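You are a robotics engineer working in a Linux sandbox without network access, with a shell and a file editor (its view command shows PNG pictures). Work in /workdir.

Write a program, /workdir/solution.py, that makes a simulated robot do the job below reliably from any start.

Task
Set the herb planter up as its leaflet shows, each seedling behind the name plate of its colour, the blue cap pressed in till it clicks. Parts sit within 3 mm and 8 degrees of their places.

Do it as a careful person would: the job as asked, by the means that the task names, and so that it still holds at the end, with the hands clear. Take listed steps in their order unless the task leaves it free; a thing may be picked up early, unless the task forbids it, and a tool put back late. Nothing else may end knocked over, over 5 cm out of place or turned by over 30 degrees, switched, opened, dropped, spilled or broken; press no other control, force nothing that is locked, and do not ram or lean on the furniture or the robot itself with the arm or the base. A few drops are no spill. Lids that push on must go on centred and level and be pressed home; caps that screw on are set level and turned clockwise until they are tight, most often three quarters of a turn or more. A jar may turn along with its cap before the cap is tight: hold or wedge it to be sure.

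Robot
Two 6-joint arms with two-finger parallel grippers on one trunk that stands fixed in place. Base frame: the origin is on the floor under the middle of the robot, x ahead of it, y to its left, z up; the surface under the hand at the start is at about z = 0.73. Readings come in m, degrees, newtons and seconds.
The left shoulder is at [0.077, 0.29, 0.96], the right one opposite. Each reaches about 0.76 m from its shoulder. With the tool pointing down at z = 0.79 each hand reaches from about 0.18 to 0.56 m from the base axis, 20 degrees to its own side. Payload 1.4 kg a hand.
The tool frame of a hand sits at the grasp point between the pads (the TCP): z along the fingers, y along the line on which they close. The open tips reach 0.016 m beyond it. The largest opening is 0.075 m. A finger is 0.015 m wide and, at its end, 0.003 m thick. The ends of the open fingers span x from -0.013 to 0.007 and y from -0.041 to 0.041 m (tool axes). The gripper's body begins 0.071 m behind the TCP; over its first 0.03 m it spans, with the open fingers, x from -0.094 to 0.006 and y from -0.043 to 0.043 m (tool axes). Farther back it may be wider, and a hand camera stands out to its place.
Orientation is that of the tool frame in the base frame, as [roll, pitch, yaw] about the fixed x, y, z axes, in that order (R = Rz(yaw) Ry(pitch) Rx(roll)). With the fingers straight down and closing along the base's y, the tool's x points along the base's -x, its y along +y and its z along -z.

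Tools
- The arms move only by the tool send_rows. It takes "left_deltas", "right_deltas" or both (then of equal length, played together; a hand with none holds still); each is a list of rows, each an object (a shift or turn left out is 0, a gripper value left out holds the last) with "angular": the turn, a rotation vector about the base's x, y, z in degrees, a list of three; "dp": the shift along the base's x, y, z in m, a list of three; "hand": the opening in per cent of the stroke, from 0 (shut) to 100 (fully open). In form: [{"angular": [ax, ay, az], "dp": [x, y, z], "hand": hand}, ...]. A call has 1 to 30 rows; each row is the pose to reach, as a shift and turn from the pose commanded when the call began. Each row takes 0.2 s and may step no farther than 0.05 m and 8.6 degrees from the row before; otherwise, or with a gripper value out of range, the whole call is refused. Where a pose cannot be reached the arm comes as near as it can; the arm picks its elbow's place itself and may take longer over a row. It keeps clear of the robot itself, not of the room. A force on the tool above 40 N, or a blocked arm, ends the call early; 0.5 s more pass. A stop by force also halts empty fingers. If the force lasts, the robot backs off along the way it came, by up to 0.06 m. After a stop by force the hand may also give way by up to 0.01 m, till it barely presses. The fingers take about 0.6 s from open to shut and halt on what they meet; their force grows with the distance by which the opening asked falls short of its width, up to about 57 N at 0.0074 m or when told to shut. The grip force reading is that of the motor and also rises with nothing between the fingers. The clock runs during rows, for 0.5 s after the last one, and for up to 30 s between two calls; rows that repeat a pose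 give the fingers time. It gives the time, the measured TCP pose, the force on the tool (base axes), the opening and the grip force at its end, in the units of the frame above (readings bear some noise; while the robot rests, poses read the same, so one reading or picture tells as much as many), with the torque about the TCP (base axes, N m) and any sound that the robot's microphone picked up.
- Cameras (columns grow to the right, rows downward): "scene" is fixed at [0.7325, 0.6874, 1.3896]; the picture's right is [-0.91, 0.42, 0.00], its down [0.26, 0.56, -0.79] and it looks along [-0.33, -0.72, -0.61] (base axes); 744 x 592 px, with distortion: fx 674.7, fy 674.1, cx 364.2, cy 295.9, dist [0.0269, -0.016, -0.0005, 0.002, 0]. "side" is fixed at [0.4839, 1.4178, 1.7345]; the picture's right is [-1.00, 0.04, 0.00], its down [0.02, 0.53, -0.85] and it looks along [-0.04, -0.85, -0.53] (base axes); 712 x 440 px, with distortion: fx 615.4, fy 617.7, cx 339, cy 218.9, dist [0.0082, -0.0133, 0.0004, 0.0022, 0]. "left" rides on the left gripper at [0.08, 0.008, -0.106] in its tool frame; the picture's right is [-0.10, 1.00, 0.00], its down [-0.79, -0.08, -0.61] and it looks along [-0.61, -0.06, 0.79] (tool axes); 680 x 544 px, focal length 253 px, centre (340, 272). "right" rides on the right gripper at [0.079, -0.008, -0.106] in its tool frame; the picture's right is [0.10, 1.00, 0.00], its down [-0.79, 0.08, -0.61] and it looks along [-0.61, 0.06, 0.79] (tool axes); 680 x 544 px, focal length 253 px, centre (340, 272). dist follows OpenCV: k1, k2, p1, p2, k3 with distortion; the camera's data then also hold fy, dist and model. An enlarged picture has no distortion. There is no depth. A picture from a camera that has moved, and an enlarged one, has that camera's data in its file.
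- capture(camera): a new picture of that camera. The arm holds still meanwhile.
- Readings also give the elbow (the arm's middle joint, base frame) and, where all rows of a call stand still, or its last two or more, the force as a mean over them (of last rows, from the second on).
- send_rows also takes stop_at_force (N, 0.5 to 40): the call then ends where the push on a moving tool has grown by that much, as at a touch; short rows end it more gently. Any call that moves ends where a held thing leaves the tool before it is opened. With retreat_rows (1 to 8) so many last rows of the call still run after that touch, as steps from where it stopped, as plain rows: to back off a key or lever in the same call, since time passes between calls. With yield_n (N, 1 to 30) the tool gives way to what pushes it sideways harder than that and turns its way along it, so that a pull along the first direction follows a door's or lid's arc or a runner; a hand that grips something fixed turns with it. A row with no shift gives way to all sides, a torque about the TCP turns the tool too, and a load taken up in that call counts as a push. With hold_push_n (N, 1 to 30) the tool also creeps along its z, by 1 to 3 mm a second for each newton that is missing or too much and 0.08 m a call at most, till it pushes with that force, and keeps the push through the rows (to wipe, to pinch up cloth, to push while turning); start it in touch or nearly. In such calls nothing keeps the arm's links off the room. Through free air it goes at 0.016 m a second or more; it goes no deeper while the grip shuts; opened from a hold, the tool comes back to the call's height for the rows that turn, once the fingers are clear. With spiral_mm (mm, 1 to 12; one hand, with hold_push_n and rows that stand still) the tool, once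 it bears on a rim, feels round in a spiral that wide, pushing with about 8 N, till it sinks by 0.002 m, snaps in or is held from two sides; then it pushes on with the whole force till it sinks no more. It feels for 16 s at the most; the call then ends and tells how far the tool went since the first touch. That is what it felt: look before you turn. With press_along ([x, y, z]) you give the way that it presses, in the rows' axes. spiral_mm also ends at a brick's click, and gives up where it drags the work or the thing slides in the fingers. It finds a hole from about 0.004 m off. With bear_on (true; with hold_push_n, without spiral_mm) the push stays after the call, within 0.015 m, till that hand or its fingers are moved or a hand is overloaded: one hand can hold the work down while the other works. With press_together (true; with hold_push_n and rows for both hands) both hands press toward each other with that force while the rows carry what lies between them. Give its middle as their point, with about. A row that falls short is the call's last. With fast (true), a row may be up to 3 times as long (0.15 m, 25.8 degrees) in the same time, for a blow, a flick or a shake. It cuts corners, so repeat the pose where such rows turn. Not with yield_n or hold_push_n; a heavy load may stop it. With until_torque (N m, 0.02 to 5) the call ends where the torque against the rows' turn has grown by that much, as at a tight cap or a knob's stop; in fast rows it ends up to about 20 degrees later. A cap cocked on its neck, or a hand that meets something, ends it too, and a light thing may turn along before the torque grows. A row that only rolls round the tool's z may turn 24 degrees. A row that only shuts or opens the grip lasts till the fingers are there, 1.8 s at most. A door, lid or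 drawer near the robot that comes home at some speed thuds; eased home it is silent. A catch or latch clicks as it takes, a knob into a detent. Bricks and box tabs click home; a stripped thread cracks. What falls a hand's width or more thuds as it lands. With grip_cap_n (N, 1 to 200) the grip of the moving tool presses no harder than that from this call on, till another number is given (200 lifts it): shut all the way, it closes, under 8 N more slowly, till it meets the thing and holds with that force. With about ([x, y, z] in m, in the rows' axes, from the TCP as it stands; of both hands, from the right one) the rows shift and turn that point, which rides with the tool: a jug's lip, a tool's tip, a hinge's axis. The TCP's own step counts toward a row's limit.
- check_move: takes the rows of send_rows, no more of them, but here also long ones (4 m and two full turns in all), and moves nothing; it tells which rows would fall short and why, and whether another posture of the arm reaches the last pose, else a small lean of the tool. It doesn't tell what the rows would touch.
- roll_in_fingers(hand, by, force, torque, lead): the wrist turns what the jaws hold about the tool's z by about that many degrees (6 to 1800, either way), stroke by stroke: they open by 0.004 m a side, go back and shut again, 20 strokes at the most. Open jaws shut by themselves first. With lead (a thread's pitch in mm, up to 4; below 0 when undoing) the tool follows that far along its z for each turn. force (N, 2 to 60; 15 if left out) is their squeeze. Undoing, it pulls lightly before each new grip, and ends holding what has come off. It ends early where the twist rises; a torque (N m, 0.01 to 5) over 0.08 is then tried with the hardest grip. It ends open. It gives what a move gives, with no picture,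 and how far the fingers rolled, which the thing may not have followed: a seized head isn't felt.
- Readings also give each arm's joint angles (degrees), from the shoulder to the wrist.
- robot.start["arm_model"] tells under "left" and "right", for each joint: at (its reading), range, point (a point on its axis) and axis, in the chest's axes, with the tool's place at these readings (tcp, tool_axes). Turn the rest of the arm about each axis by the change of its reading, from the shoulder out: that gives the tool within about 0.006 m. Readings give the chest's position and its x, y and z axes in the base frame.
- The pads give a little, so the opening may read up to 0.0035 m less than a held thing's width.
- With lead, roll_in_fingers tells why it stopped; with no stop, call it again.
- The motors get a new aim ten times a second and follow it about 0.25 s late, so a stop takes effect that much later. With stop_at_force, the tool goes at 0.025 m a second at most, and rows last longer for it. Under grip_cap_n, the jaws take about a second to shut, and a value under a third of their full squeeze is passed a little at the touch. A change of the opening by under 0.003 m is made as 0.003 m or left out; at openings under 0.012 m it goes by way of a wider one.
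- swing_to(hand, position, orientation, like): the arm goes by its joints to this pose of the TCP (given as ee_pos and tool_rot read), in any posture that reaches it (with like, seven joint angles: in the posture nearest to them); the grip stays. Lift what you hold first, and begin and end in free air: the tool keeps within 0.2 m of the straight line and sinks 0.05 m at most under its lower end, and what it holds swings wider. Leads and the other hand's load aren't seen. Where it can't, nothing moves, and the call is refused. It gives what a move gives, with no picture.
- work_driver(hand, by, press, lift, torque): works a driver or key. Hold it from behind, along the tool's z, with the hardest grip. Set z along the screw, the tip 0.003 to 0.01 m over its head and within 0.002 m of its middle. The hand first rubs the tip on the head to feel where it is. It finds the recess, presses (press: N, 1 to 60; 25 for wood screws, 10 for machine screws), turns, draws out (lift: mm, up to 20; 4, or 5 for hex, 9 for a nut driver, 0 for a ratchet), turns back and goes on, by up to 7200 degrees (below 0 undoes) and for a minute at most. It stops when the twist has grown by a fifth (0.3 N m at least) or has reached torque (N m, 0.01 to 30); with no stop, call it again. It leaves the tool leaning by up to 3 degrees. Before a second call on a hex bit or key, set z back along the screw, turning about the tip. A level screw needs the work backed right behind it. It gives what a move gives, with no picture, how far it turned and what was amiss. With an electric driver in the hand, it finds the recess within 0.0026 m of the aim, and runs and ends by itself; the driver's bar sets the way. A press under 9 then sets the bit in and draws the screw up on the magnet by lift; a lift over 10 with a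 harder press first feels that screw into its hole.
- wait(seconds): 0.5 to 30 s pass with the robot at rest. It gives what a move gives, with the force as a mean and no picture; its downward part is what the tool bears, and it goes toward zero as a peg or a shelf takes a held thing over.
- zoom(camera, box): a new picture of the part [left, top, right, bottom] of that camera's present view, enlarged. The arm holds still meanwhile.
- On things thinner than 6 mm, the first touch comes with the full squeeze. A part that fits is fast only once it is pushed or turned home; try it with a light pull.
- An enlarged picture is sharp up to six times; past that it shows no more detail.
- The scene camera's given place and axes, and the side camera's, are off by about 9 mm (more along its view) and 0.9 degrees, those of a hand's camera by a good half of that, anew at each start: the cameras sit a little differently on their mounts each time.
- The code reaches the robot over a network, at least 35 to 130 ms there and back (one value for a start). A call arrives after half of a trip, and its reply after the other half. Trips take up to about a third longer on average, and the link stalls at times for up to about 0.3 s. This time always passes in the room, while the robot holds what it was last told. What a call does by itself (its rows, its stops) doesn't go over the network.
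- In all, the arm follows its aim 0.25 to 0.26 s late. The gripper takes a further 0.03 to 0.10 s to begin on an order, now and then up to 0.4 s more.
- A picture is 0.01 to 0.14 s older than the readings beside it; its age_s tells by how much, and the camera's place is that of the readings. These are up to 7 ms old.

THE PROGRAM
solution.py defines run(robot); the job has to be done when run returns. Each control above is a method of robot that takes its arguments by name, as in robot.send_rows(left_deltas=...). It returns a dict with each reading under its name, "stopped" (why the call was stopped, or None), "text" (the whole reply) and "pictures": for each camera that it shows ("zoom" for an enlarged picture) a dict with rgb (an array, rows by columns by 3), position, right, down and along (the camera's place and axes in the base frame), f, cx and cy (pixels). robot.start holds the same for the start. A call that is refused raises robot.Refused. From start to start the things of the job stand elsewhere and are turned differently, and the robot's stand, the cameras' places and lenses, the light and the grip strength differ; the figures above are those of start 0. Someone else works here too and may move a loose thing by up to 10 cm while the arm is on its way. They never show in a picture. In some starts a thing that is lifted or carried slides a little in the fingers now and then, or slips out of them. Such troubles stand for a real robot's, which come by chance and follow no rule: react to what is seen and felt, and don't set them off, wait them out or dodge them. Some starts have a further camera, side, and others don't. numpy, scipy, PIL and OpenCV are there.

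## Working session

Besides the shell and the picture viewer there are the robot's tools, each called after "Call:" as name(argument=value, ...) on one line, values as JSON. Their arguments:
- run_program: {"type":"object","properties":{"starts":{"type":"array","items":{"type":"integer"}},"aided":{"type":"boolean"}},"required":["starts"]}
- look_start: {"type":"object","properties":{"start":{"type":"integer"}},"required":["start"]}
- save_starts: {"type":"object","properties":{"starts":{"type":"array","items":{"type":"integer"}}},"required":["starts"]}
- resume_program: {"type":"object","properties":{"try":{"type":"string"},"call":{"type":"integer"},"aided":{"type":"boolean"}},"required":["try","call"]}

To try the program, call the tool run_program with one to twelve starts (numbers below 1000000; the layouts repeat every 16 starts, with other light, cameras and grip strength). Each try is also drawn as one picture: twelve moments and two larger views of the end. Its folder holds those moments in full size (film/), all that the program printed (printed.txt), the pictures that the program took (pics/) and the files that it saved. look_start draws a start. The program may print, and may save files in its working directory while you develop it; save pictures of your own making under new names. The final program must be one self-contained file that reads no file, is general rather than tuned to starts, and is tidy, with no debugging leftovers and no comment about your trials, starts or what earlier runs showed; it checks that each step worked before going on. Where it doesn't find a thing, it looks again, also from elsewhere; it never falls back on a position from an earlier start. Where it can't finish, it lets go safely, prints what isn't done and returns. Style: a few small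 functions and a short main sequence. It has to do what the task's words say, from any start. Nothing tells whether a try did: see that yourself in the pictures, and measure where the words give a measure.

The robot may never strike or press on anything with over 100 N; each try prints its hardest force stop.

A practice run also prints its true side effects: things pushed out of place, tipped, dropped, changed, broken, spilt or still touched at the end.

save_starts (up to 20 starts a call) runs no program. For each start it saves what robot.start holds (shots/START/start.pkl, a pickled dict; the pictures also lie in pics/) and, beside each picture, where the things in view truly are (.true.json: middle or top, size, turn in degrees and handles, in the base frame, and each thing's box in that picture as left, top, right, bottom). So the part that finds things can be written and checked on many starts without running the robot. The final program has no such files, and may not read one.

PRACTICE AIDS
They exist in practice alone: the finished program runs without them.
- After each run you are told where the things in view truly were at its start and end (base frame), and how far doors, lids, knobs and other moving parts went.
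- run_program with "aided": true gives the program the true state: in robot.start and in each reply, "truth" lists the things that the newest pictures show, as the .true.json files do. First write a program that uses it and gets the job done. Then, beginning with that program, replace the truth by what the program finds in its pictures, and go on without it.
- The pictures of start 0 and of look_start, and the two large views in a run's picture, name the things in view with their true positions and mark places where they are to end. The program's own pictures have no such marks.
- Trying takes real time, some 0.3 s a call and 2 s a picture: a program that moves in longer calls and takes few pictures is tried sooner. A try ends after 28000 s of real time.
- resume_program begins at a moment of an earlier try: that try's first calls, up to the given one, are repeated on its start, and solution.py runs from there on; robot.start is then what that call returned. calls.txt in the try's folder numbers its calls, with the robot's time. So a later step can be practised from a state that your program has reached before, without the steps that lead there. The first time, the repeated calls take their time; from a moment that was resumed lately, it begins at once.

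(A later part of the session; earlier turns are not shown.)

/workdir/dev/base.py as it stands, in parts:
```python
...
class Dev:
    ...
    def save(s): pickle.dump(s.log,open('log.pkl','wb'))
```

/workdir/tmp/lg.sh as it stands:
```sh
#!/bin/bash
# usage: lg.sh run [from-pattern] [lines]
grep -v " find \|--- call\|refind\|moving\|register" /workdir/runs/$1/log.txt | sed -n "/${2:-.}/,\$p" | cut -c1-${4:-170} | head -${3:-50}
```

```bash
cd /workdir; tmp/lg.sh 052_start213 "\] lid " 110 210
```

```text
[24 535s] lid right rest width 58 depth 7 [ 45.4 509.4 -31.8 165.7   0.1  -1.4] [ 32.4 476.5  23.  169.4  10.5  33.6]
[25 551s] pick 2 1.07 [ 0.5  3.4 51.7 -1.  -0.1  0.3] [ 1.4 -4.  -2.4 -3.2  1.1  3.4]
[26 557s] pick 2 1.07 [ 0.1 -0.5  1.  -0.   0.3 -0.2] [ 1.4 -4.1 -1.7 -3.2  1.1  3.2]
[26 562s] held 57.10 1.03 [-0.5 -0.2 -0.2  0.   0.1 -0.2]
[27 582s] hover [ 2.8  1.9 17.8 -0.1 -0.5  0.3] 1.19 [106. 101. 104. 106. 103.] [-1.1 -0.4  0.5 -0.2  0.  -0.2]
[28 596s] hover [-1.2  0.1  5.1 -0.5  0.4 -0.7] 1.16 [106. 103. 104. 103. 103.] [-1.1 -0.4  0.5 -0.2  0.1 -0.2]
[29 611s] hover [ 1.1 -0.9  0.2  0.   0.   0.3] 1.20 [105. 103. 102. 105. 103.] [-1.1 -0.3  0.6 -0.2  0.1 -0.2]
[29 615s] lower 0.00 [ 0.3  0.3 -0.1 -0.   0.1  0.3]
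[30 628s] placed [108. 107. 108. 108. 108.] [-0.5 -0.3 -0.  -0.  -0.   0.3]
[30 635s] noose for chives seedling [-117.1   89.9   -0. ] 13.36 [0, np.float64(17.486578724378376)]
[30 638s] lid left final width 58 depth 7 [-48.2 448.7  -3.1 140.7 -30.7 -32.2] [-19.6 554.8 -49.9 135.8  19.   21.6]
[31 655s] pick 2 1.05 [-0.7 11.6 41.4 -0.1  1.4 -1.1] [ 2.1 -1.  -6.3  1.6  3.2  1. ]
[32 662s] pick 2 1.03 [-0.   1.9 -0.6 -0.  -0.3 -0. ] [ 2.2 -0.6 -5.9  1.6  3.2  1. ]
[32 667s] held 57.10 1.07 [-0.5  2.3 -0.3  0.5 -0.1  0.3]
[33 690s] hover [-1.5  3.7  9.5  1.  -2.2  1.4] 1.03 [101. 101. 108. 106. 109.] [-0.4  2.2 -0.2  0.4  0.   0.4]
[34 701s] hover [ 0.7  4.1 -7.9  0.6 -0.5 -0.8] 1.04 [102. 103. 107. 106. 108.] [-0.4  2.2 -0.3  0.4  0.   0.4]
[35 711s] hover [-0.8  0.3  4.8 -0.1  0.3 -0.2] 1.03 [ 99. 102. 106. 108. 108.] [-0.5  2.3 -0.1  0.4  0.1  0.4]
[36 723s] hover [-0.9  0.8  1.9 -0.2  0.2 -0.1] 1.03 [102. 101. 107. 106. 109.] [-0.5  2.2 -0.2  0.4  0.1  0.4]
[36 729s] creep [-0.2 -1.  -0.8  0.1 -0.   0. ]
[37 739s] noose [ 1.1 -2.8 -0.7] [-2.8  1.  -0.5  0.1 -0.1 -0. ] [-0.9  2.3  0.3  0.4  0.1  0.3]
[38 759s] pulled [ 6.5  7.7 -0.7  0.9 -0.2  1.3] [-0.9  2.1  0.5  0.3 -0.   0.4]
[38 763s] centred [-4.1 -3.3 13.  -1.2  1.4  0. ]
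[39 776s] drawn [674.8  -1.3 730. ]
[40 799s] hover [ 2.5  2.9 21.1 -0.2 -0.4 -0.2] 1.21 [ 97. 104. 107. 108. 109.] [-0.7  2.3  0.1  0.2  2.8 -0.1]
[41 812s] hover [  5.2   3.7 -15.4   0.1  -6.6  -1.7] 1.21 [100.  99.  51.  37.  21.] [ 2.7  2.3 -1.5  0.9 10.2  0.7]
[41 812s] TROUBLE the lid sits askew in the fingers
[41 834s] lost cup 1 0.22
[41 834s] seat cup 1 0.33
[43 857s] hover [ 3.6  0.3 14.5  0.2 -1.4  1.5] 1.29 [ 60.  60. 105. 105. 109.] [-1.3  2.3  1.3 -0.1 10.9 -0. ]
[44 873s] hover [-2.2  2.6  1.   0.4  0.3 -0.3] 1.28 [ 62.  60. 108. 108. 110.] [-1.3  2.3  1.2 -0.  10.9 -0.1]
[44 877s] lower 0.00 [-0.4 -0.2  0.3 -0.3  0.2  0. ]
[45 885s] placed [108. 101. 106. 108. 109.] [-2.2  2.2 -0.   0.   0.  -0.2]
[45 889s] lid right rest width 22 depth 7 [ 14.3 505.2  15.2 159.    4.1   6.6] [ 32.6 456.3  15.2 189.3  24.6 101.6]
[46 903s] pick 2 1.08 [-7.4 10.9 45.4 -0.2  0.4  0.5] [  0.8 -10.2   2.   -3.5   0.5   2.9]
[47 910s] pick 2 1.06 [ 2.9 -1.3  0.  -0.2 -0.3 -1. ] [ 0.7 -9.7  2.6 -3.4  0.5  2.9]
[48 916s] pick 2 1.06 [-0.7  0.1 -3.6  0.1  0.  -0. ] [  0.7 -10.    2.1  -3.4   0.6   3. ]
[49 922s] pick 2 1.06 [-1.5  0.4  1.3 -0.1  0.3  0.1] [ 0.7 -9.9  2.  -3.4  0.6  2.9]
[49 926s] held 20.60 1.02 [ 0.  -0.2  0.   0.1 -0.   0.1]
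[50 953s] hover [-1.1  7.5 18.1  0.4  0.4  0.4] 1.09 [108. 106. 104. 107.  14.] [ 0.2 -0.3 -0.1 -0.  -0.1 -0.1]
[51 966s] hover [11.5 -2.1  6.1 -0.  -2.9 -1. ] 1.06 [107. 107. 108. 105.  13.] [ 0.3 -0.1 -0.5  0.   0.   0. ]
[52 980s] hover [ 3.8  2.   5.5  0.2 -2.6  0.2] 1.09 [108. 107. 102. 109.  17.] [ 0.2 -0.6 -0.6 -1.6 -0.   0.3]
[53 997s] hover [ 4.5  1.9  5.7  0.  -2.3  0.4] 1.07 [106. 107. 103. 106.  17.] [-0.  -0.9 -0.6 -3.1 -0.   0.6]
[54 1009s] hover [ 2.3 -0.9  5.7  0.2 -2.7 -0.2] 1.07 [105. 106. 102. 105.  15.] [-0.  -1.2 -0.9 -5.   0.1  1.2]
[54 1012s] lower 0.00 [ 1.6  0.1 -0.4  0.3 -0.5 -0.1]
[54 1015s]   ! None right hand out of reach, approached as far as the arm can: row 6 (row 6: joint 4 at its end (1 is at the shoulder); short by 0.004 m and 1.0 degrees) []
[55 1022s] placed [34. 22. 19. 21. 16.] [-1.8 -0.4  0.   0.  -0.  -0.1]
[55 1022s] TROUBLE the lid does not show clearly where it was put
[55 1025s]   ! None right hand out of reach, approached as far as the arm can: row 2 (row 2: joint 4 at its end (1 is at the shoulder); short by 0.006 m and 0.0 degrees) []
[55 1039s] lost lid 0.71
[55 1039s] seat lid 0.47
[55 1049s] lost chives plate 0.48
[55 1049s] seat chives plate 0.47
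[56 1074s] seat lid 0.46
[56 1083s] seat chives plate 0.10
[57 1108s] seat chives plate 0.31
[58 1110s] lid right final width 22 depth 7 [  18.9  447.3   13.2  186.2  -26.2 -101.7] [ 35.6 509.6  13.2 158.4  -4.1 -10.4]
[58 1124s] help False
[59 1134s] pick 5 0.41 [ 7.6 -7.5 44.1  1.3 -1.1 -1.4] [  1.4 -11.6  -0.5  -4.8   0.6   4. ]
[59 1134s] TROUBLE the lid is not where it was
[59 1150s] lost lid 0.73
[59 1150s] seat lid 0.45
[59 1159s] seat chives plate 0.52
[60 1183s] seat lid 0.47
[60 1194s] seat chives plate 0.39
[61 1223s] seat chives plate 0.42
[62 1225s] lid right final width 22 depth 7 [  18.9  447.3   12.9  186.2  -26.2 -101.8] [ 35.6 509.6  12.9 158.3  -4.1 -10.5]
[62 1239s] help False
[63 1250s] pick 5 0.38 [ 3.3 -8.  43.3  1.5 -1.3 -2.2] [  1.5 -11.5  -0.5  -5.    0.5   4.3]
[63 1251s] TROUBLE the lid is not where it was
[63 1265s] lost lid 0.71
[63 1265s] seat lid 0.45
[63 1275s] seat chives plate 0.49
[64 1297s] seat lid 0.47
[64 1307s] seat chives plate 0.12
[65 1331s] seat chives plate 0.48
[66 1333s] lid right final width 22 depth 7 [  18.7  447.5   12.6  186.   -26.4 -101.8] [ 35.4 510.3  12.6 158.3  -4.2 -10.6]
[66 1345s] help False
[67 1356s] pick 5 0.40 [ 8.5 -5.9 42.   1.7 -1.5 -2. ] [  1.6 -12.   -0.5  -5.1   0.6   4.3]
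[67 1356s] TROUBLE the lid is not where it was
[67 1367s] lost lid 0.70
[67 1368s] seat lid 0.46
[67 1378s] seat chives plate 0.47
[68 1399s] seat lid 0.46
[68 1409s] seat chives plate 0.47
[69 1433s] seat chives plate 0.35
[70 1435s] lid right final width 22 depth 7 [  18.8  447.1   12.6  186.1  -26.3 -101.8] [ 35.5 510.   12.6 158.3  -4.1 -10.6]
[70 1448s] help False
[71 1456s] pick 5 0.40 [ 7.7 -5.4 43.2  1.6 -1.2 -1.7] [  1.7 -11.6  -0.4  -5.    0.7   4.4]
[71 1456s] TROUBLE the lid is not where it was
[71 1469s] lost lid 0.65
[71 1470s] seat lid 0.45
[71 1481s] seat chives plate 0.54
[72 1506s] seat lid 0.46
[72 1517s] seat chives plate 0.25
[73 1541s] seat chives plate 0.35
[74 1543s] lid right final width 22 depth 7 [  18.7  447.7   12.6  186.1  -26.4 -101.8] [ 35.4 510.4  12.6 158.3  -4.2 -10.6]
[74 1555s] help False
[75 1563s] pick 5 0.43 [ 9.6 -6.6 42.9  1.9 -1.5 -2.2] [  1.6 -11.5  -0.1  -5.    0.6   4.3]
[75 1563s] TROUBLE the lid is not where it was
[75 1575s] lost lid 0.71
[75 1575s] seat lid 0.46
[75 1586s] seat chives plate 0.53
[76 1605s] seat lid 0.47
[76 1615s] seat chives plate 0.43
[77 1636s] seat chives plate 0.49
[78 1637s] lid right final width 22 depth 7 [  18.5  447.6   12.6  186.1  -26.5 -102. ] [ 35.3 510.6  12.6 158.3  -4.3 -10.7]
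[78 1647s] help False
[79 1654s] pick 5 0.41 [ 8.  -7.5 42.4  1.8 -1.1 -2.1] [  1.6 -12.2  -0.4  -5.    0.6   4.3]
[79 1654s] TROUBLE the lid is not where it was
[79 1664s] lost lid 0.66
```

View /workdir/runs/052_start213/film.png

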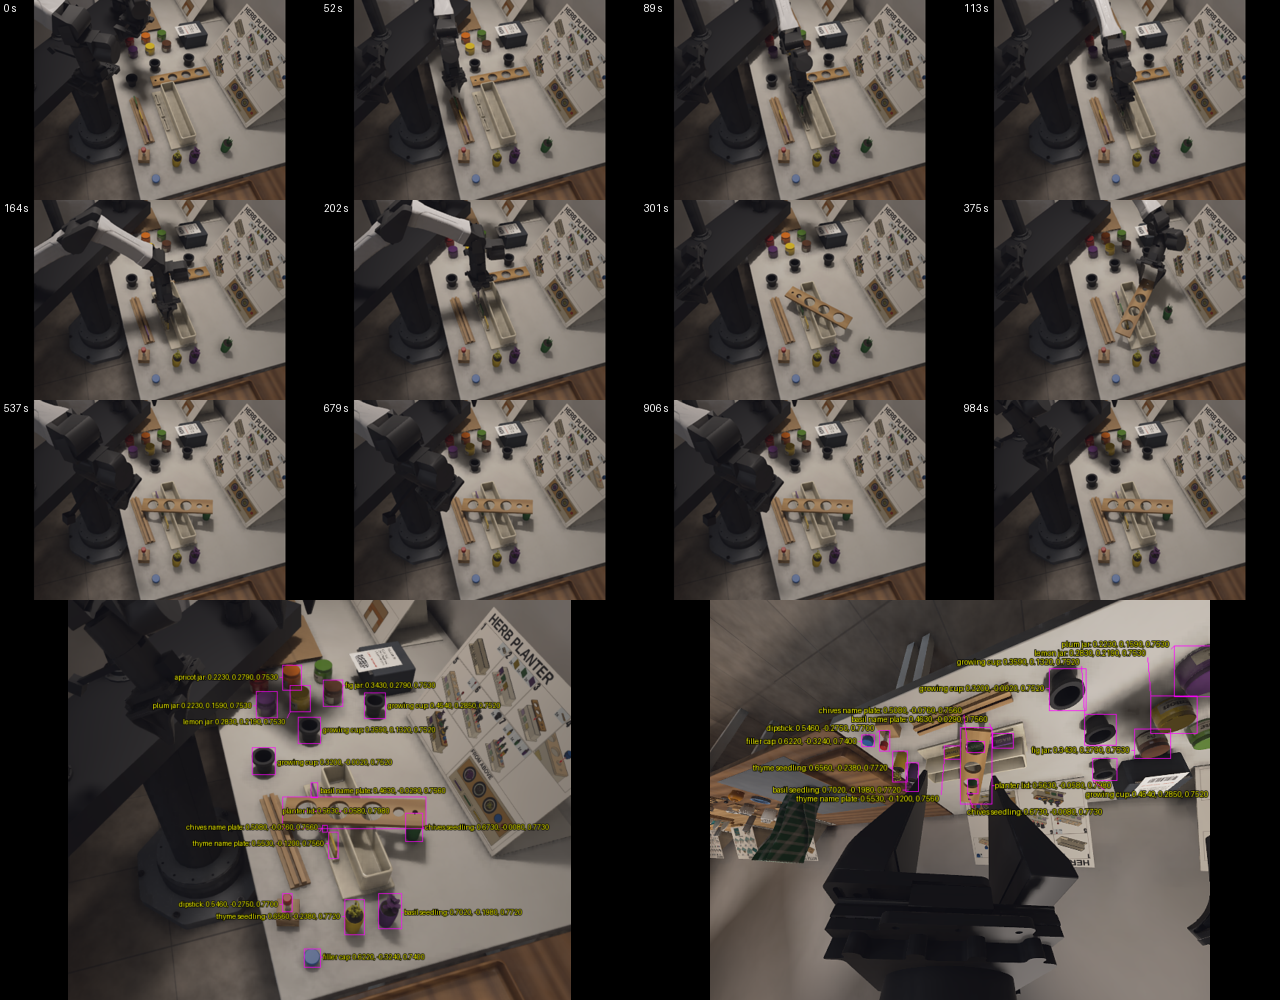

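```bash
cd /workdir; cat dev/p3_reach.py; python3 -c "
from PIL import Image
ims=[Image.open(f'runs/052_start213/o0{n}.jpg') for n in (40,41,43,54)]
print([i.size for i in ims])
w=max(i.width for i in ims); h=sum(i.height for i in ims)
o=Image.new('RGB',(w,h)); y=0
for i in ims: o.paste(i,(0,y)); y+=i.height
o.thumbnail((1800,1800)); o.save('tmp/v.png')"
```

```text
from p2_fit import *
# ---------------------------------------------------------------- what an arm can reach
# A stance is the bearing, radius and height of the wrist about the shoulder, and the hand's pitch,
# sideways tilt and roll. Paths that are straight in these terms go round the trunk.

UPPER_ARM, FOREARM, WRIST_LINK, WRIST_TO_TCP = 264, 252.3, 73.7, np.array([44, 0, 166.7])


def stance_of(T, shoulder):
    x, z = T[..., :3, 0], T[..., :3, 2]
    wrist = T[..., :3, 3] - T[..., :3, :3] @ WRIST_TO_TCP - shoulder
    bearing = np.arctan2(wrist[..., 1], wrist[..., 0])
    c, s = np.cos(bearing), np.sin(bearing)
    pitch = np.arctan2(z[..., 0] * c + z[..., 1] * s, z[..., 2]) % (2 * np.pi)
    unrolled = np.stack([np.cos(pitch) * c, np.cos(pitch) * s, -np.sin(pitch)], -1)
    roll = np.arctan2((np.cross(unrolled, x) * z).sum(-1), (unrolled * x).sum(-1))
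    tilt = np.arcsin(np.clip(z[..., 0] * s - z[..., 1] * c, -1, 1))
    return np.stack([np.degrees(bearing), norm(wrist[..., :2]), wrist[..., 2], *np.degrees([pitch, tilt, roll])], -1)


def poses_of(stances, shoulder):
    bearing, radius, height = np.radians(stances[:, 0]), stances[:, 1], stances[:, 2]
    T = np.tile(np.eye(4), (len(stances), 1, 1))
    R = Rotation.from_euler("z", bearing[:, None]) * Rotation.from_euler("YXZ", stances[:, 3:], degrees=True)
    T[:, :3, :3] = R.as_matrix()
    T[:, :3, 3] = shoulder + R.apply(WRIST_TO_TCP) + np.c_[radius * np.cos(bearing), radius * np.sin(bearing), height]
    return T


def leeway(stances):
    """How many mm the arm could still stretch in these stances, and how many degrees its joints have left."""
    _, radius, height, pitch, tilt, roll = np.moveaxis(stances, -1, 0)
    out, up = radius - 20 - WRIST_LINK * np.sin(np.radians(pitch)), height - WRIST_LINK * np.cos(np.radians(pitch))
    span = np.hypot(out, up)
    bend = np.arccos(np.clip((span ** 2 - UPPER_ARM ** 2 - FOREARM ** 2) / (2 * UPPER_ARM * FOREARM), -1, 1))
    lift = np.arctan2(out, up) - np.arctan2(FOREARM * np.sin(bend), UPPER_ARM + FOREARM * np.cos(bend))
    wrist = pitch - np.degrees(lift + bend) - 13.8
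    return UPPER_ARM + FOREARM - span, np.min([88 - abs(wrist), 70 - abs(tilt), 118 - abs(roll), (radius - 185) / 3], 0)


def within_reach(stances, stretch):
    """The stances, drawn in as far as is needed to leave the arm so much stretch."""
    for _ in range(4):
        stances = stances - np.outer(np.clip(stretch - leeway(stances)[0], 0, None), (0, 1, 0, 0, 0, 0))
    return stances


def puts(poses, P):
    return P @ poses[:, :3, :3].transpose(0, 2, 1) + poses[:, None, :3, 3]


def clearances(P, bodies, most=25):
    """How near each cloud of points comes to the table and to each body: an array of clouds by obstacles."""
    found, flat = [P[..., 2].min(1) - TABLE], P.reshape(-1, 3)
    for body in bodies:
        corners = put(body.world, grid(*zip(body.shape.lo, body.shape.hi)))
        near = np.flatnonzero(flat[:, 2] < corners[:, 2].max() + most)
        near = near[(np.abs(flat[near] - corners.mean(0)) < np.ptp(corners, axis=0) / 2 + most).all(1)]
        d = np.full(len(flat), float(most))
        d[near] = body.shape.dist(put(inv(body.world), flat[near]))
        found.append(d.reshape(P.shape[:2]).min(1))
    return np.array(found).T


def shortfall(value, least, ample):
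    """A cost that is nothing from an ample value on and rules out a value under the least."""
    return np.where(value < least, 1000, 3 * np.clip((ample - value) / (ample - least), 0, 1) ** 2)


def pose_costs(poses, arm, opening, bodies):
    """How awkward it is to come down to each of these tool poses with the fingers open."""
    stances = stance_of(poses, arm.shoulder)
    stretch, joints = np.minimum(leeway(stances), leeway(stances + (0, -2, 50, 0, 0, 0)))
    stretch = np.minimum(stretch, np.maximum(stretch - arm.lack, -6))
    cost = 5 * shortfall(stretch, -6, 10) + shortfall(stretch, -6, 35) + shortfall(joints, 4, 16)
    cost += stances[:, 4:] ** 2 @ (3e-4, 4e-5)
    for T in arm.shunned:
        cost += 8 * np.exp(-norm(poses[:, :3, 3] - T[:3, 3]) ** 2 / 900 - ((poses - T)[:, :3, :3] ** 2).sum((1, 2)) * 2)
    hand, fine = Hand(opening), cost < 1000
    for points, least, ample in ((hand.bulk, 2, 20), (hand.fingers, .5, 7)):
        if fine.any():
            swept = np.hstack([puts(raised(poses[fine], dz), points) for dz in (0, 18)])
            cost[fine] += shortfall(clearances(swept, bodies), least, ample).sum(1)
            fine = cost < 1000
    return cost


# ---------------------------------------------------------------- choosing grips


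class Grip:
    """A way to hold a part: tool poses in the part's frame that its symmetry makes equal.

    The fingers reach so deep past the point (x, 0), and their tips come down to the height `low`.
    """

    def __init__(self, x, low, spins, lean, depth, width, cost=0):
        T = pose(R=turn(0, 180 - lean, 0)) @ pose((.32 * depth - 2.5, 0, depth - 15.5))
        T = raised(T, low - put(T, Hand(0).fingers)[:, 2].min())
        self.poses = np.array([pose((x, 0, 0), turn(0, 0, spin)) @ T for spin in spins])
        self.depth = depth  #dbg
        self.width, self.opening, self.cost = width, min(75, width + 24), cost + (lean / 35) ** 2


def round_grips(width, *kinds, step=12):
    return [Grip(0, low, range(0, 360, step), lean, depth, width, cost) for low, depth, cost, leans in kinds for lean in leans]


LEANS, STEEP = (-36, -24, -12, 0, 10, 18, 25, 31, 36, 41, 46, 51), (54, 57, 60, 62, 64)
GRIPS = {
    PLATE: [Grip(0, 18, [spin], lean, 10, 4) for spin in (0, 180) for lean in LEANS],
    LID: [Grip(x, 6, [spin], lean, 7, 58, ((x - 7) / 70) ** 2)
          for x in (-100, -60, -25, 7, 40, 70, 105) for spin in (0, 180) for lean in LEANS]
    + [Grip(x, 6, [spin], lean, 7, 22, 1 + (x / 55) ** 2) for x in (-124, -60, 4) for spin in (90, 270) for lean in LEANS],
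    CUP: round_grips(51.4, (32, 9, 0, LEANS), (38, 6, 5, LEANS), (32, 9, 0, STEEP), (35, 6, 2, STEEP), (37, 2, 20, (65, 67))),
    POT: round_grips(32, (37, 9, 0, LEANS), (43, 7, 4, LEANS), (37, 9, 0, STEEP), (41, 6, 2, STEEP)),
    CAP: round_grips(27, (10, 6, 0, LEANS + (-18, -6)), (11, 5, 2, STEEP), step=6),
    STICK: round_grips(16, (57, 7, 0, LEANS), (57, 5, 2, STEEP)),
}
DROP = {CUP: 7, POT: 7}  # these are let go so far above their seats, as the fingers reach below their rims


def grip_costs(part, T, arms, bodies, final=False):
    """For each arm and grip, the cost of holding the part at the pose T, and the best of the equal tool poses."""
    T = raised(T, DROP.get(part.shape, 0) * final)
    bodies = [b for b in bodies if b is not part] + [Body(T, part.shape)]
    costs = [[pose_costs(T @ grip.poses, arm, grip.width + 12 if final else grip.opening, bodies) + grip.cost / 2
              for grip in GRIPS[part.shape]] for arm in arms]
    return [np.array([[best(cost) for cost in row] for row in costs]) for best in (np.min, np.argmin)]


def distance(P, arms):
    """How far the points are from the nearer arm."""
    return np.min([norm(P[..., :2] - arm.shoulder[:2]) for arm in arms], 0)


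def next_move(part, goal, rests, arms, bodies, onward=0):
    """The first of the fewest and easiest moves that bring the part to its goal, by way of rests if need be.

    For each arm and grip, `onward` may give the cost of going on from the goal.
    Returns the arm, the grip, the tool pose in the part's frame, where the part goes and the tool pose there; or None.
    """
    stops = [goal, part.world]
    tables = [grip_costs(part, T, arms, bodies, T is goal) for T in stops]
    tables[0][0] += onward
    if (tables[0][0] + tables[1][0]).min() > 9:
        stops += rests
        tables += [grip_costs(part, T, arms, bodies) for T in rests]
    costs = np.array([table[0] for table in tables])
    hops = (costs[:, None] + costs).min((2, 3)) + 5 + 1000 * np.eye(len(stops))
    to_go = np.r_[0, np.full(len(stops) - 1, 1000.)]
    for _ in range(3):
        to_go = np.minimum(to_go, (hops + to_go).min(1))
    stop = (hops[1] + to_go).argmin()
    if hops[1, stop] + to_go[stop] < 1000:
        arm, k = np.unravel_index((costs[1] + costs[stop]).argmin(), costs.shape[1:])
        grip = GRIPS[part.shape][k]
        return arms[arm], grip, grip.poses[tables[1][1][arm, k]], stops[stop], grip.poses[tables[stop][1][arm, k]]
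[(1400, 1088), (1400, 1088), (1400, 1088), (1400, 1088)]
```

View /workdir/tmp/v.png

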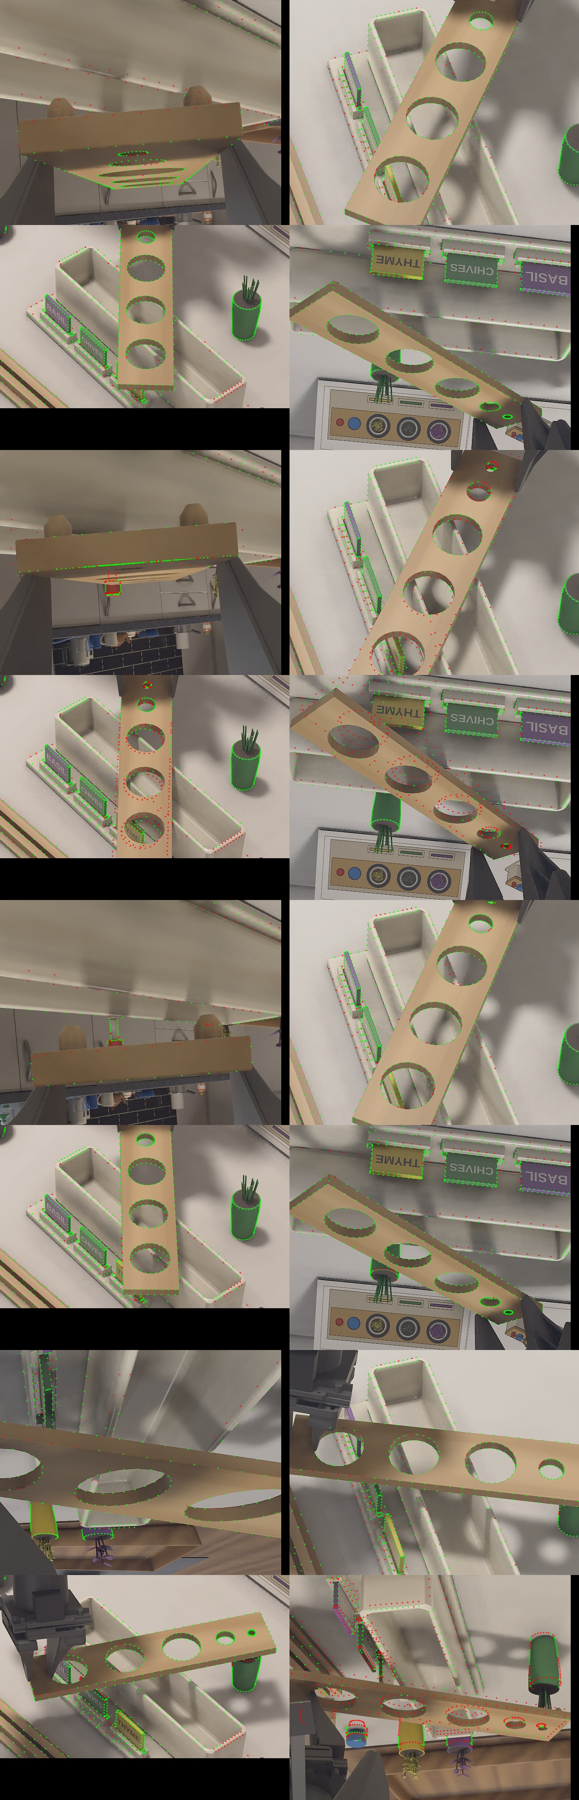

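```bash
cd /workdir; ls runs/052_start213/film runs/052_start213/pics | head -60; sed -n 1,250p dev/p1_shapes.py
```

```text
runs/052_start213/film:
00_0s.png
01_52s.png
02_89s.png
03_113s.png
04_164s.png
05_202s.png
06_301s.png
07_375s.png
08_537s.png
09_679s.png
10_906s.png
11_984s.png

runs/052_start213/pics:
000_left.json
000_left.png
000_right.json
000_right.png
000_scene.json
000_scene.png
000_side.json
000_side.png
002_zoom.json
002_zoom.png
004_zoom.json
004_zoom.png
006_zoom.json
006_zoom.png
009_zoom.json
009_zoom.png
013_zoom.json
013_zoom.png
014_zoom.json
014_zoom.png
017_zoom.json
017_zoom.png
020_zoom.json
020_zoom.png
026_left.json
026_left.png
027_zoom.json
027_zoom.png
031_left.json
031_left.png
032_zoom.json
032_zoom.png
035_zoom.json
035_zoom.png
041_left.json
041_left.png
042_zoom.json
042_zoom.png
043_zoom.json
043_zoom.png
044_zoom.json
044_zoom.png
045_zoom.json
045_zoom.png
050_left.json
import itertools
from contextlib import contextmanager

import cv2
import numpy as np
from scipy.spatial.transform import Rotation

# ---------------------------------------------------------------- geometry (mm and degrees)

TABLE = 730.0


def pose(p=(0, 0, 0), R=np.eye(3)):
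    T = np.eye(4)
    T[:3, :3], T[:3, 3] = R, p
    return T


def turn(*v):
    """Rotation matrix of a rotation vector."""
    return cv2.Rodrigues(np.radians(np.array(v, float)))[0]


def angles(R):
    """Rotation vector of a rotation matrix."""
    return Rotation.from_matrix(R[:3, :3]).as_rotvec(degrees=True)


def twist(x):
    return pose(x[:3], turn(*x[3:]))


def untwist(T):
    return np.r_[T[:3, 3], angles(T)]


def inv(T):
    return pose(-T[:3, :3].T @ T[:3, 3], T[:3, :3].T)


def put(T, P):
    return P @ T[:3, :3].T + T[:3, 3]


def raised(T, dz):
    return pose((0, 0, dz)) @ T


def norm(v):
    return np.linalg.norm(v, axis=-1)


def grid(*axes):
    return np.array(list(itertools.product(*axes)), float)


def box_dist(P, lo, hi):
    q = np.maximum(np.array(lo, float) - P, P - np.array(hi, float))
    deepest = np.maximum(np.maximum(q[..., 0], q[..., 1]), q[..., 2])
    return norm(np.maximum(q, 0)) + np.minimum(deepest, 0)


def line(a, b, n):
    """n edge samples, each a point and its direction."""
    a, b = np.array(a, float), np.array(b, float)
    return np.hstack([a + (np.arange(n)[:, None] + .5) / n * (b - a), np.tile((b - a) / norm(b - a), (n, 1))])


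def ring(r, z, x=0, n=28):
    a = np.arange(n) * 2 * np.pi / n
    return np.stack([x + r * np.cos(a), r * np.sin(a), z + 0 * a, -np.sin(a), np.cos(a), 0 * a], 1)


def rectangle(x0, x1, y0, y1, z, nx, ny, cut):
    return np.vstack([line((x0 + cut, y, z), (x1 - cut, y, z), nx) for y in (y0, y1)]
                     + [line((x, y0 + cut, z), (x, y1 - cut, z), ny) for x in (x0, x1)])


def box_edges(lo, hi, n):
    return np.vstack([rectangle(lo[0], hi[0], lo[1], hi[1], z, n[0], n[1], .5) for z in (lo[2], hi[2])]
                     + [line((x, y, lo[2]), (x, y, hi[2]), n[2]) for x in (lo[0], hi[0]) for y in (lo[1], hi[1])])


def box_skin(lo, hi, step):
    P = grid(*[np.linspace(a, b, int(np.ceil((b - a) / step)) + 1) for a, b in zip(lo, hi)])
    return P[box_dist(P, lo, hi) > -1e-6]


# ---------------------------------------------------------------- the shapes of the kit
# A shape has bounds (lo, hi), a distance function, the edges seen from an eye and skin points.

CUP_X, CAP_X, STICK_X, SLOT_Y = (-92, -28, 36), 86, 116, -54
FLOOR_Z, SLOT_Z, RIM_Z, LID_Z = 8, 18, 62, (7.8, 16)


class Block:
    def __init__(self, lo, hi, samples=(10, 4, 6)):
        self.lo, self.hi = np.array(lo, float), np.array(hi, float)
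        self.lines, self.skin = box_edges(lo, hi, samples), box_skin(lo, hi, 8)
        self.painted = grid(*[np.linspace(a, b, 7)[1:-1] for a, b in zip(lo[:2], hi[:2])], hi[2:])

    def dist(self, P):
        return box_dist(P, self.lo, self.hi)

    def edges(self, eye):
        return self.lines


class Lid(Block):
    HOLES = [(x, 21) for x in CUP_X] + [(CAP_X, 10.25), (STICK_X, 4.45)]

    def __init__(self):
        super().__init__((-135, -29, LID_Z[0]), (135, 29, LID_Z[1]), (26, 8, 2))
        self.lines = np.vstack([self.lines] + [ring(r, z, x, 24) for x, r in self.HOLES for z in LID_Z])
        top = grid(np.arange(-131, 132, 9), (-25, -13, 0, 13, 25), [LID_Z[1]])
        self.painted = top[self.dist(top - (0, 0, 4)) < -2]

    def dist(self, P):
        holes = [r - np.hypot(P[..., 0] - x, P[..., 1]) for x, r in self.HOLES]
        return np.max([super().dist(P)] + holes, 0)


class Rack(Block):
    def __init__(self):
        super().__init__((-110, -20, 0), (110, 20, 16))
        self.lines = np.vstack([box_edges((-110, -20, 0), (110, 20, 6), (12, 4, 1))]
                               + [box_edges((-110, y, 6), (110, y + 9.2, 16), (12, 2, 2)) for y in (-11.9, 2.7)])
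        self.painted = np.vstack([grid(range(-100, 101, 10), (-y, y), [z]) for y, z in ((7, 16), (16, 6))])

    def dist(self, P):
        folded = np.concatenate([np.abs(P[..., :2]), P[..., 2:]], -1)
        return np.minimum(box_dist(P, (-110, -20, 0), (110, 20, 6)), box_dist(folded, (-110, 2.7, 0), (110, 11.9, 16)))


class Trough:
    """Its origin lies under the middle of the tub; x runs to the right and y to the back."""
    lo, hi = np.array([-140., -66, 0]), np.array([140., 38, RIM_Z])
    sharp = np.vstack([rectangle(-135, 135, -28, 28, FLOOR_Z, 20, 6, 6)]
                      + [rectangle(x - 26.6, x + 26.6, SLOT_Y - 6.8, SLOT_Y + 6.8, FLOOR_Z, 5, 3, .7) for x in CUP_X]
                      + [rectangle(x + s * 22.6, x + s * 26.6, SLOT_Y - 2.6, SLOT_Y + 2.6, SLOT_Z, 1, 4, 0)
                         for x in CUP_X for s in (-1, 1)])
    rounded = [(1.8, rectangle(-133, 133, -26.3, 26.3, RIM_Z - 1.8, 22, 10, 5)),
               (1.6, rectangle(-138.2, 138.2, -64.4, 36.5, FLOOR_Z - 1.6, 20, 12, 3)),
               (2, np.vstack([line((x, y, 12), (x, y, 57), 6) for x in (-132.3, 132.3) for y in (-25.5, 25.5)])),
               (.8, np.vstack([line((x - 21, SLOT_Y + y, SLOT_Z - .8), (x + 21, SLOT_Y + y, SLOT_Z - .8), 6)
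                               for x in CUP_X for y in (-6, -3.4, 3.4, 6)]))]
    painted = np.vstack([grid(range(-120, 121, 20), (-28, -24.5, 24.5, 28), (25, 48)),
                         grid(range(-120, 121, 20), (-38, 0), [FLOOR_Z])])

    def dist(self, P):
        tub = np.maximum(box_dist(P, (-132.8, -25.8, 0), (132.8, 25.8, RIM_Z - 2.3)) - 2,
                         -box_dist(P, (-131.5, -24.8, FLOOR_Z), (131.5, 24.8, 200)))
        Q = P - (0, SLOT_Y, 0)
        Q[..., 0] -= CUP_X[1] + 64 * np.clip(np.round((Q[..., 0] - CUP_X[1]) / 64), -1, 1)
        slots = np.maximum(box_dist(Q, (-26.6, -6.6, 0), (26.6, 6.6, SLOT_Z - .2)),
                           -box_dist(Q, (-22.6, -2.7, FLOOR_Z), (22.6, 2.7, 200)))
        return np.min([tub, slots, box_dist(P, (-138, -64, 2), (138, 36, FLOOR_Z - 2)) - 2], 0)

    def edges(self, eye):
        found = [self.sharp]
        for radius, cores in self.rounded:
            side = np.cross(cores[:, 3:], eye - cores[:, :3])
            side = np.pad(radius * side / norm(side)[:, None], ((0, 0), (0, 3)))
            found += [cores + side, cores - side]
        return np.vstack(found)


class Lathe:
    """A round part, from its profile of (radius, height) and the rings that show as edges."""

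    def __init__(self, profile, rings, bore=None, plant=None, painted_from=0):
        self.profile, self.bore, self.plant = np.array(profile, float), bore, plant
        r, self.top = self.profile[:, 0].max(), profile[-1][1]
        self.lo, self.hi = np.array([-r, -r, 0]), np.array([r, r, plant or self.top])
        self.lines = np.vstack([ring(*c) for c in rings])
        heights = np.linspace(0, self.top, int(self.top / 5) + 2)
        self.skin = np.vstack([ring(self.radius(z), z, n=14)[:, :3] for z in heights]
                              + [ring(r / 2, self.top, n=6)[:, :3]] * (not plant))
        self.painted = self.skin[self.skin[:, 2] >= painted_from]

    def radius(self, z):
        return np.interp(z, self.profile[:, 1], self.profile[:, 0])

    def dist(self, P):
        r, z = np.hypot(P[..., 0], P[..., 1]), P[..., 2]
        d = np.maximum(r - self.radius(z), np.maximum(-z, z - self.top))
        if self.bore:
            d = np.maximum(d, np.minimum(self.bore - r, z - 3))
        if self.plant:
            d = np.minimum(d, np.maximum(r - 13, np.maximum(self.top - z, z - self.plant)))
        return d

    def edges(self, eye):
        found, bearing = [self.lines], np.arctan2(eye[1], eye[0])
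        for (r0, z0), (r1, z1) in zip(self.profile, self.profile[1:]):
            if z1 - z0 > 3:
                half = np.arccos(np.clip((r0 + (r1 - r0) / (z1 - z0) * (eye[2] - z0)) / max(norm(eye[:2]), 1), -1, 1))
                found += [line((r0 * np.cos(a), r0 * np.sin(a), z0), (r1 * np.cos(a), r1 * np.sin(a), z1),
                               int((z1 - z0) / 2.5) + 2) for a in (bearing - half, bearing + half)]
        return np.vstack(found)


# A finger's sections: where along the tool, how far back it reaches and how thick it is.
FINGER = [(15.5, -4, 3), (8, -11, 3.7), (0, -19, 5.1), (-10, -30, 6.9), (-20, -41, 10), (-32, -54, 15), (-45, -67, 21),
          (-57, -80, 25)]


class Hand:
    """Fingers, gripper body and wrist in the tool frame, at a given opening."""
    lo, hi = np.array([-100., -65, -190]), np.array([10., 65, 16])

    bulk = np.vstack([grid(np.linspace(-94, 7, 9), np.linspace(-45, 45, 8), [-68]),
                      *[rectangle(-94, 7, -45, 45, z, 7, 6, 0)[:, :3] for z in (-84, -100)],
                      line((7, 0, -115), (70, 0, -115), 5)[:, :3],
                      put(pose((87, 0, -116), turn(0, -37.6, 0)), box_skin((-12, -20, -12), (12, 20, 12), 14)),
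                      *[ring(36, z, -44, 10)[:, :3] for z in (-125, -160, -200)]])

    def __init__(self, gap):
        self.half = gap / 2
        self.fingers = np.array([(x, s * (self.half + y), z) for s in (-1, 1) for z, back, thick in FINGER
                                 for x in np.linspace(back, 7, 3 + int(-back / 18)) for y in (0, thick)])
        self.skin = np.vstack([self.fingers, self.bulk])

    def dist(self, P):
        x, y, z = P[..., 0], np.abs(P[..., 1]) - self.half, P[..., 2]
        finger = np.max([x - 6.5, np.interp(z, (-65, -45, -20, 0, 13), (-94, -46.4, -28.8, -15.9, -4.2)) - x,
                         -y, y - np.interp(z, (-55, -14, 13), (24.8, 7.6, 2.7)), z - 13.1, -75 - z], 0)
        wrist = np.maximum(np.hypot(x + 44, P[..., 1]) - 31, np.abs(z + 140) - 50)
        return np.min([finger, wrist, box_dist(P, (-94, -46, -100), (7, 46, -61))], 0)

    def edges(self, eye):
        found = []
        for s in (-1, 1):
            outer = [(6.5, s * (self.half + t), z) for t, z in ((0, 13.1), (2.7, 13.1), (7.55, -14), (21, -46))]
            inner = [(x, s * self.half, z) for x, z in ((6.5, 13.1), (-4.2, 13.1), (-15.9, 0), (-28.8, -20))]
            found += [line(a, b, int(norm(np.subtract(a, b)) / 2.2) + 1)
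                      for path in (outer, inner) for a, b in zip(path, path[1:])]
        return np.vstack(found)


TROUGH, LID, RACK = Trough(), Lid(), Rack()
PLATE = Block((-22, -2, 0), (22, 2, 36), (10, 4, 8))
STAND = Block((-20, -20, 0), (20, 20, 28), (6, 6, 5))
CUP = Lathe([(16.2, 0), (19, 20), (19.3, 36.3), (25.5, 36.31), (25.5, 44)],
            [(16.2, 0), (25.5, 36.3), (25.5, 44), (18.3, 44)], bore=17.5)
POT = Lathe([(13, 0), (16, 36.7), (16, 52.7)], [(13, 0), (16, 52.7)], plant=85)
CAP = Lathe([(9.3, 0), (9.9, 1.5), (9.9, 8), (13.4, 8.01), (13.4, 18.8), (12.3, 20)],
            [(9.3, 0), (13.4, 8), (13.4, 18.8), (12.3, 20)])
STICK = Lathe([(4, 0), (4, 53.8), (8, 53.81), (8, 66.5), (6.5, 68)], [(8, 53.8), (8, 66.5), (6.5, 68)],
              painted_from=54)
```

```bash
cd /workdir; python3 -c "
from PIL import Image
import glob
fs=['06_301s','07_375s','08_537s']
ims=[Image.open(f'runs/052_start213/film/{n}.png').convert('RGB') for n in fs]
print([i.size for i in ims])
ims=[i.crop((200,30,620,450)) for i in ims]
o=Image.new('RGB',(420*3,420))
for k,i in enumerate(ims): o.paste(i,(420*k,0))
o.save('tmp/v.png')"; grep -n "cup 1" runs/052_start213/log.txt | head; grep -n "" runs/052_start213/calls.txt | sed -n 270,345p | cut -c1-160
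```

```text
[(640, 400), (640, 400), (640, 400)]
8:[0 25s] find cup 1 1 1.05 1.05@476,245
142:[41 834s] refind cup 1 0.20 0.28 [-12.7   5.    0.    0.   -0.   -0. ]
143:[41 834s] lost cup 1 0.22
144:[41 834s] refind cup 1 0.45 0.70 [-2.2 -3.9 -0.6 -1.7  1.6  0.2]
145:[41 834s] seat cup 1 0.33
146:[41 835s] find cup 1 4 1.04 1.04@454,288
394:[82 1725s] end basil plate [ 0.1  0.5 -0.9  0.9  0.2 -0.3] thyme plate [-0.5 -0.1 -1.1  0.8  0.8 -0.7] lid [-4.  -0.2 -0.   0.  -0.  73.2] cap [ -16.5 -311.7  -64.1   -0.    -0.    -0. ] dipstick [-118.7 -276.7  -12.8   -0.     0.    -0. ] cup 1 [-28.7 383.7 -35.    0.    0.   -0. ] cup 2 [-179.3  200.1  -35.     0.     0.    -0. ] cup 3 [-275.4   35.5  -35.     0.     0.    -0. ] basil seedling [ 220.9 -101.2  -39.     0.     0.    -0. ] chives seedling [136.1  60.7 -39.   -0.   -0.    0. ] thyme seedling [  61.6 -202.1  -39.     0.     0.    -0. ]
270:270 323.5 s wait
271:271 323.6 s capture
272:272 325.2 s wait
273:273 326.3 s wait
274:274 326.4 s capture
275:275 326.6 s zoom
276:276 326.8 s zoom
277:277 326.9 s zoom
278:278 327.1 s zoom
279:279 330.3 s send_rows
280:280 331.5 s wait
281:281 331.6 s capture
282:282 331.7 s zoom
283:283 331.8 s zoom
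284:284 332.0 s zoom
285:285 332.1 s zoom
286:286 334.9 s send_rows
287:287 336.0 s wait
288:288 336.1 s capture
289:289 336.3 s zoom
290:290 336.4 s zoom
291:291 336.5 s zoom
292:292 336.7 s zoom
293:293 339.3 s send_rows
294:294 340.4 s wait
295:295 341.5 s wait
296:296 341.7 s capture
297:297 341.8 s zoom
298:298 341.9 s zoom
299:299 342.1 s zoom
300:300 342.2 s zoom
301:301 345.8 s send_rows
302:302 346.8 s send_rows
303:303 348.0 s wait
304:304 348.1 s capture
305:305 348.2 s zoom
306:306 348.4 s zoom
307:307 348.5 s zoom
308:308 348.6 s zoom
309:309 353.9 s send_rows
310:310 355.2 s wait
311:311 355.3 s capture
312:312 355.5 s zoom
313:313 355.6 s zoom
314:314 355.8 s zoom
315:315 355.9 s zoom
316:316 359.1 s send_rows
317:317 362.1 s send_rows
318:318 363.3 s wait
319:319 363.4 s capture
320:320 363.5 s zoom
321:321 363.7 s zoom
322:322 363.8 s zoom
323:323 364.0 s zoom
324:324 367.9 s send_rows
325:325 369.1 s wait
326:326 370.2 s wait
327:327 370.4 s capture
328:328 370.5 s zoom
329:329 370.6 s zoom
330:330 370.8 s zoom
331:331 370.9 s zoom
332:332 374.6 s send_rows
333:333 375.7 s wait
334:334 375.9 s capture
335:335 376.0 s zoom
336:336 376.5 s zoom
337:337 376.7 s zoom
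338:338 376.8 s zoom
339:339 380.2 s send_rows
340:340 381.4 s send_rows
341:341 385.1 s send_rows
342:342 385.2 s zoom
343:343 385.3 s zoom
344:344 386.5 s wait
345:345 387.6 s wait
```

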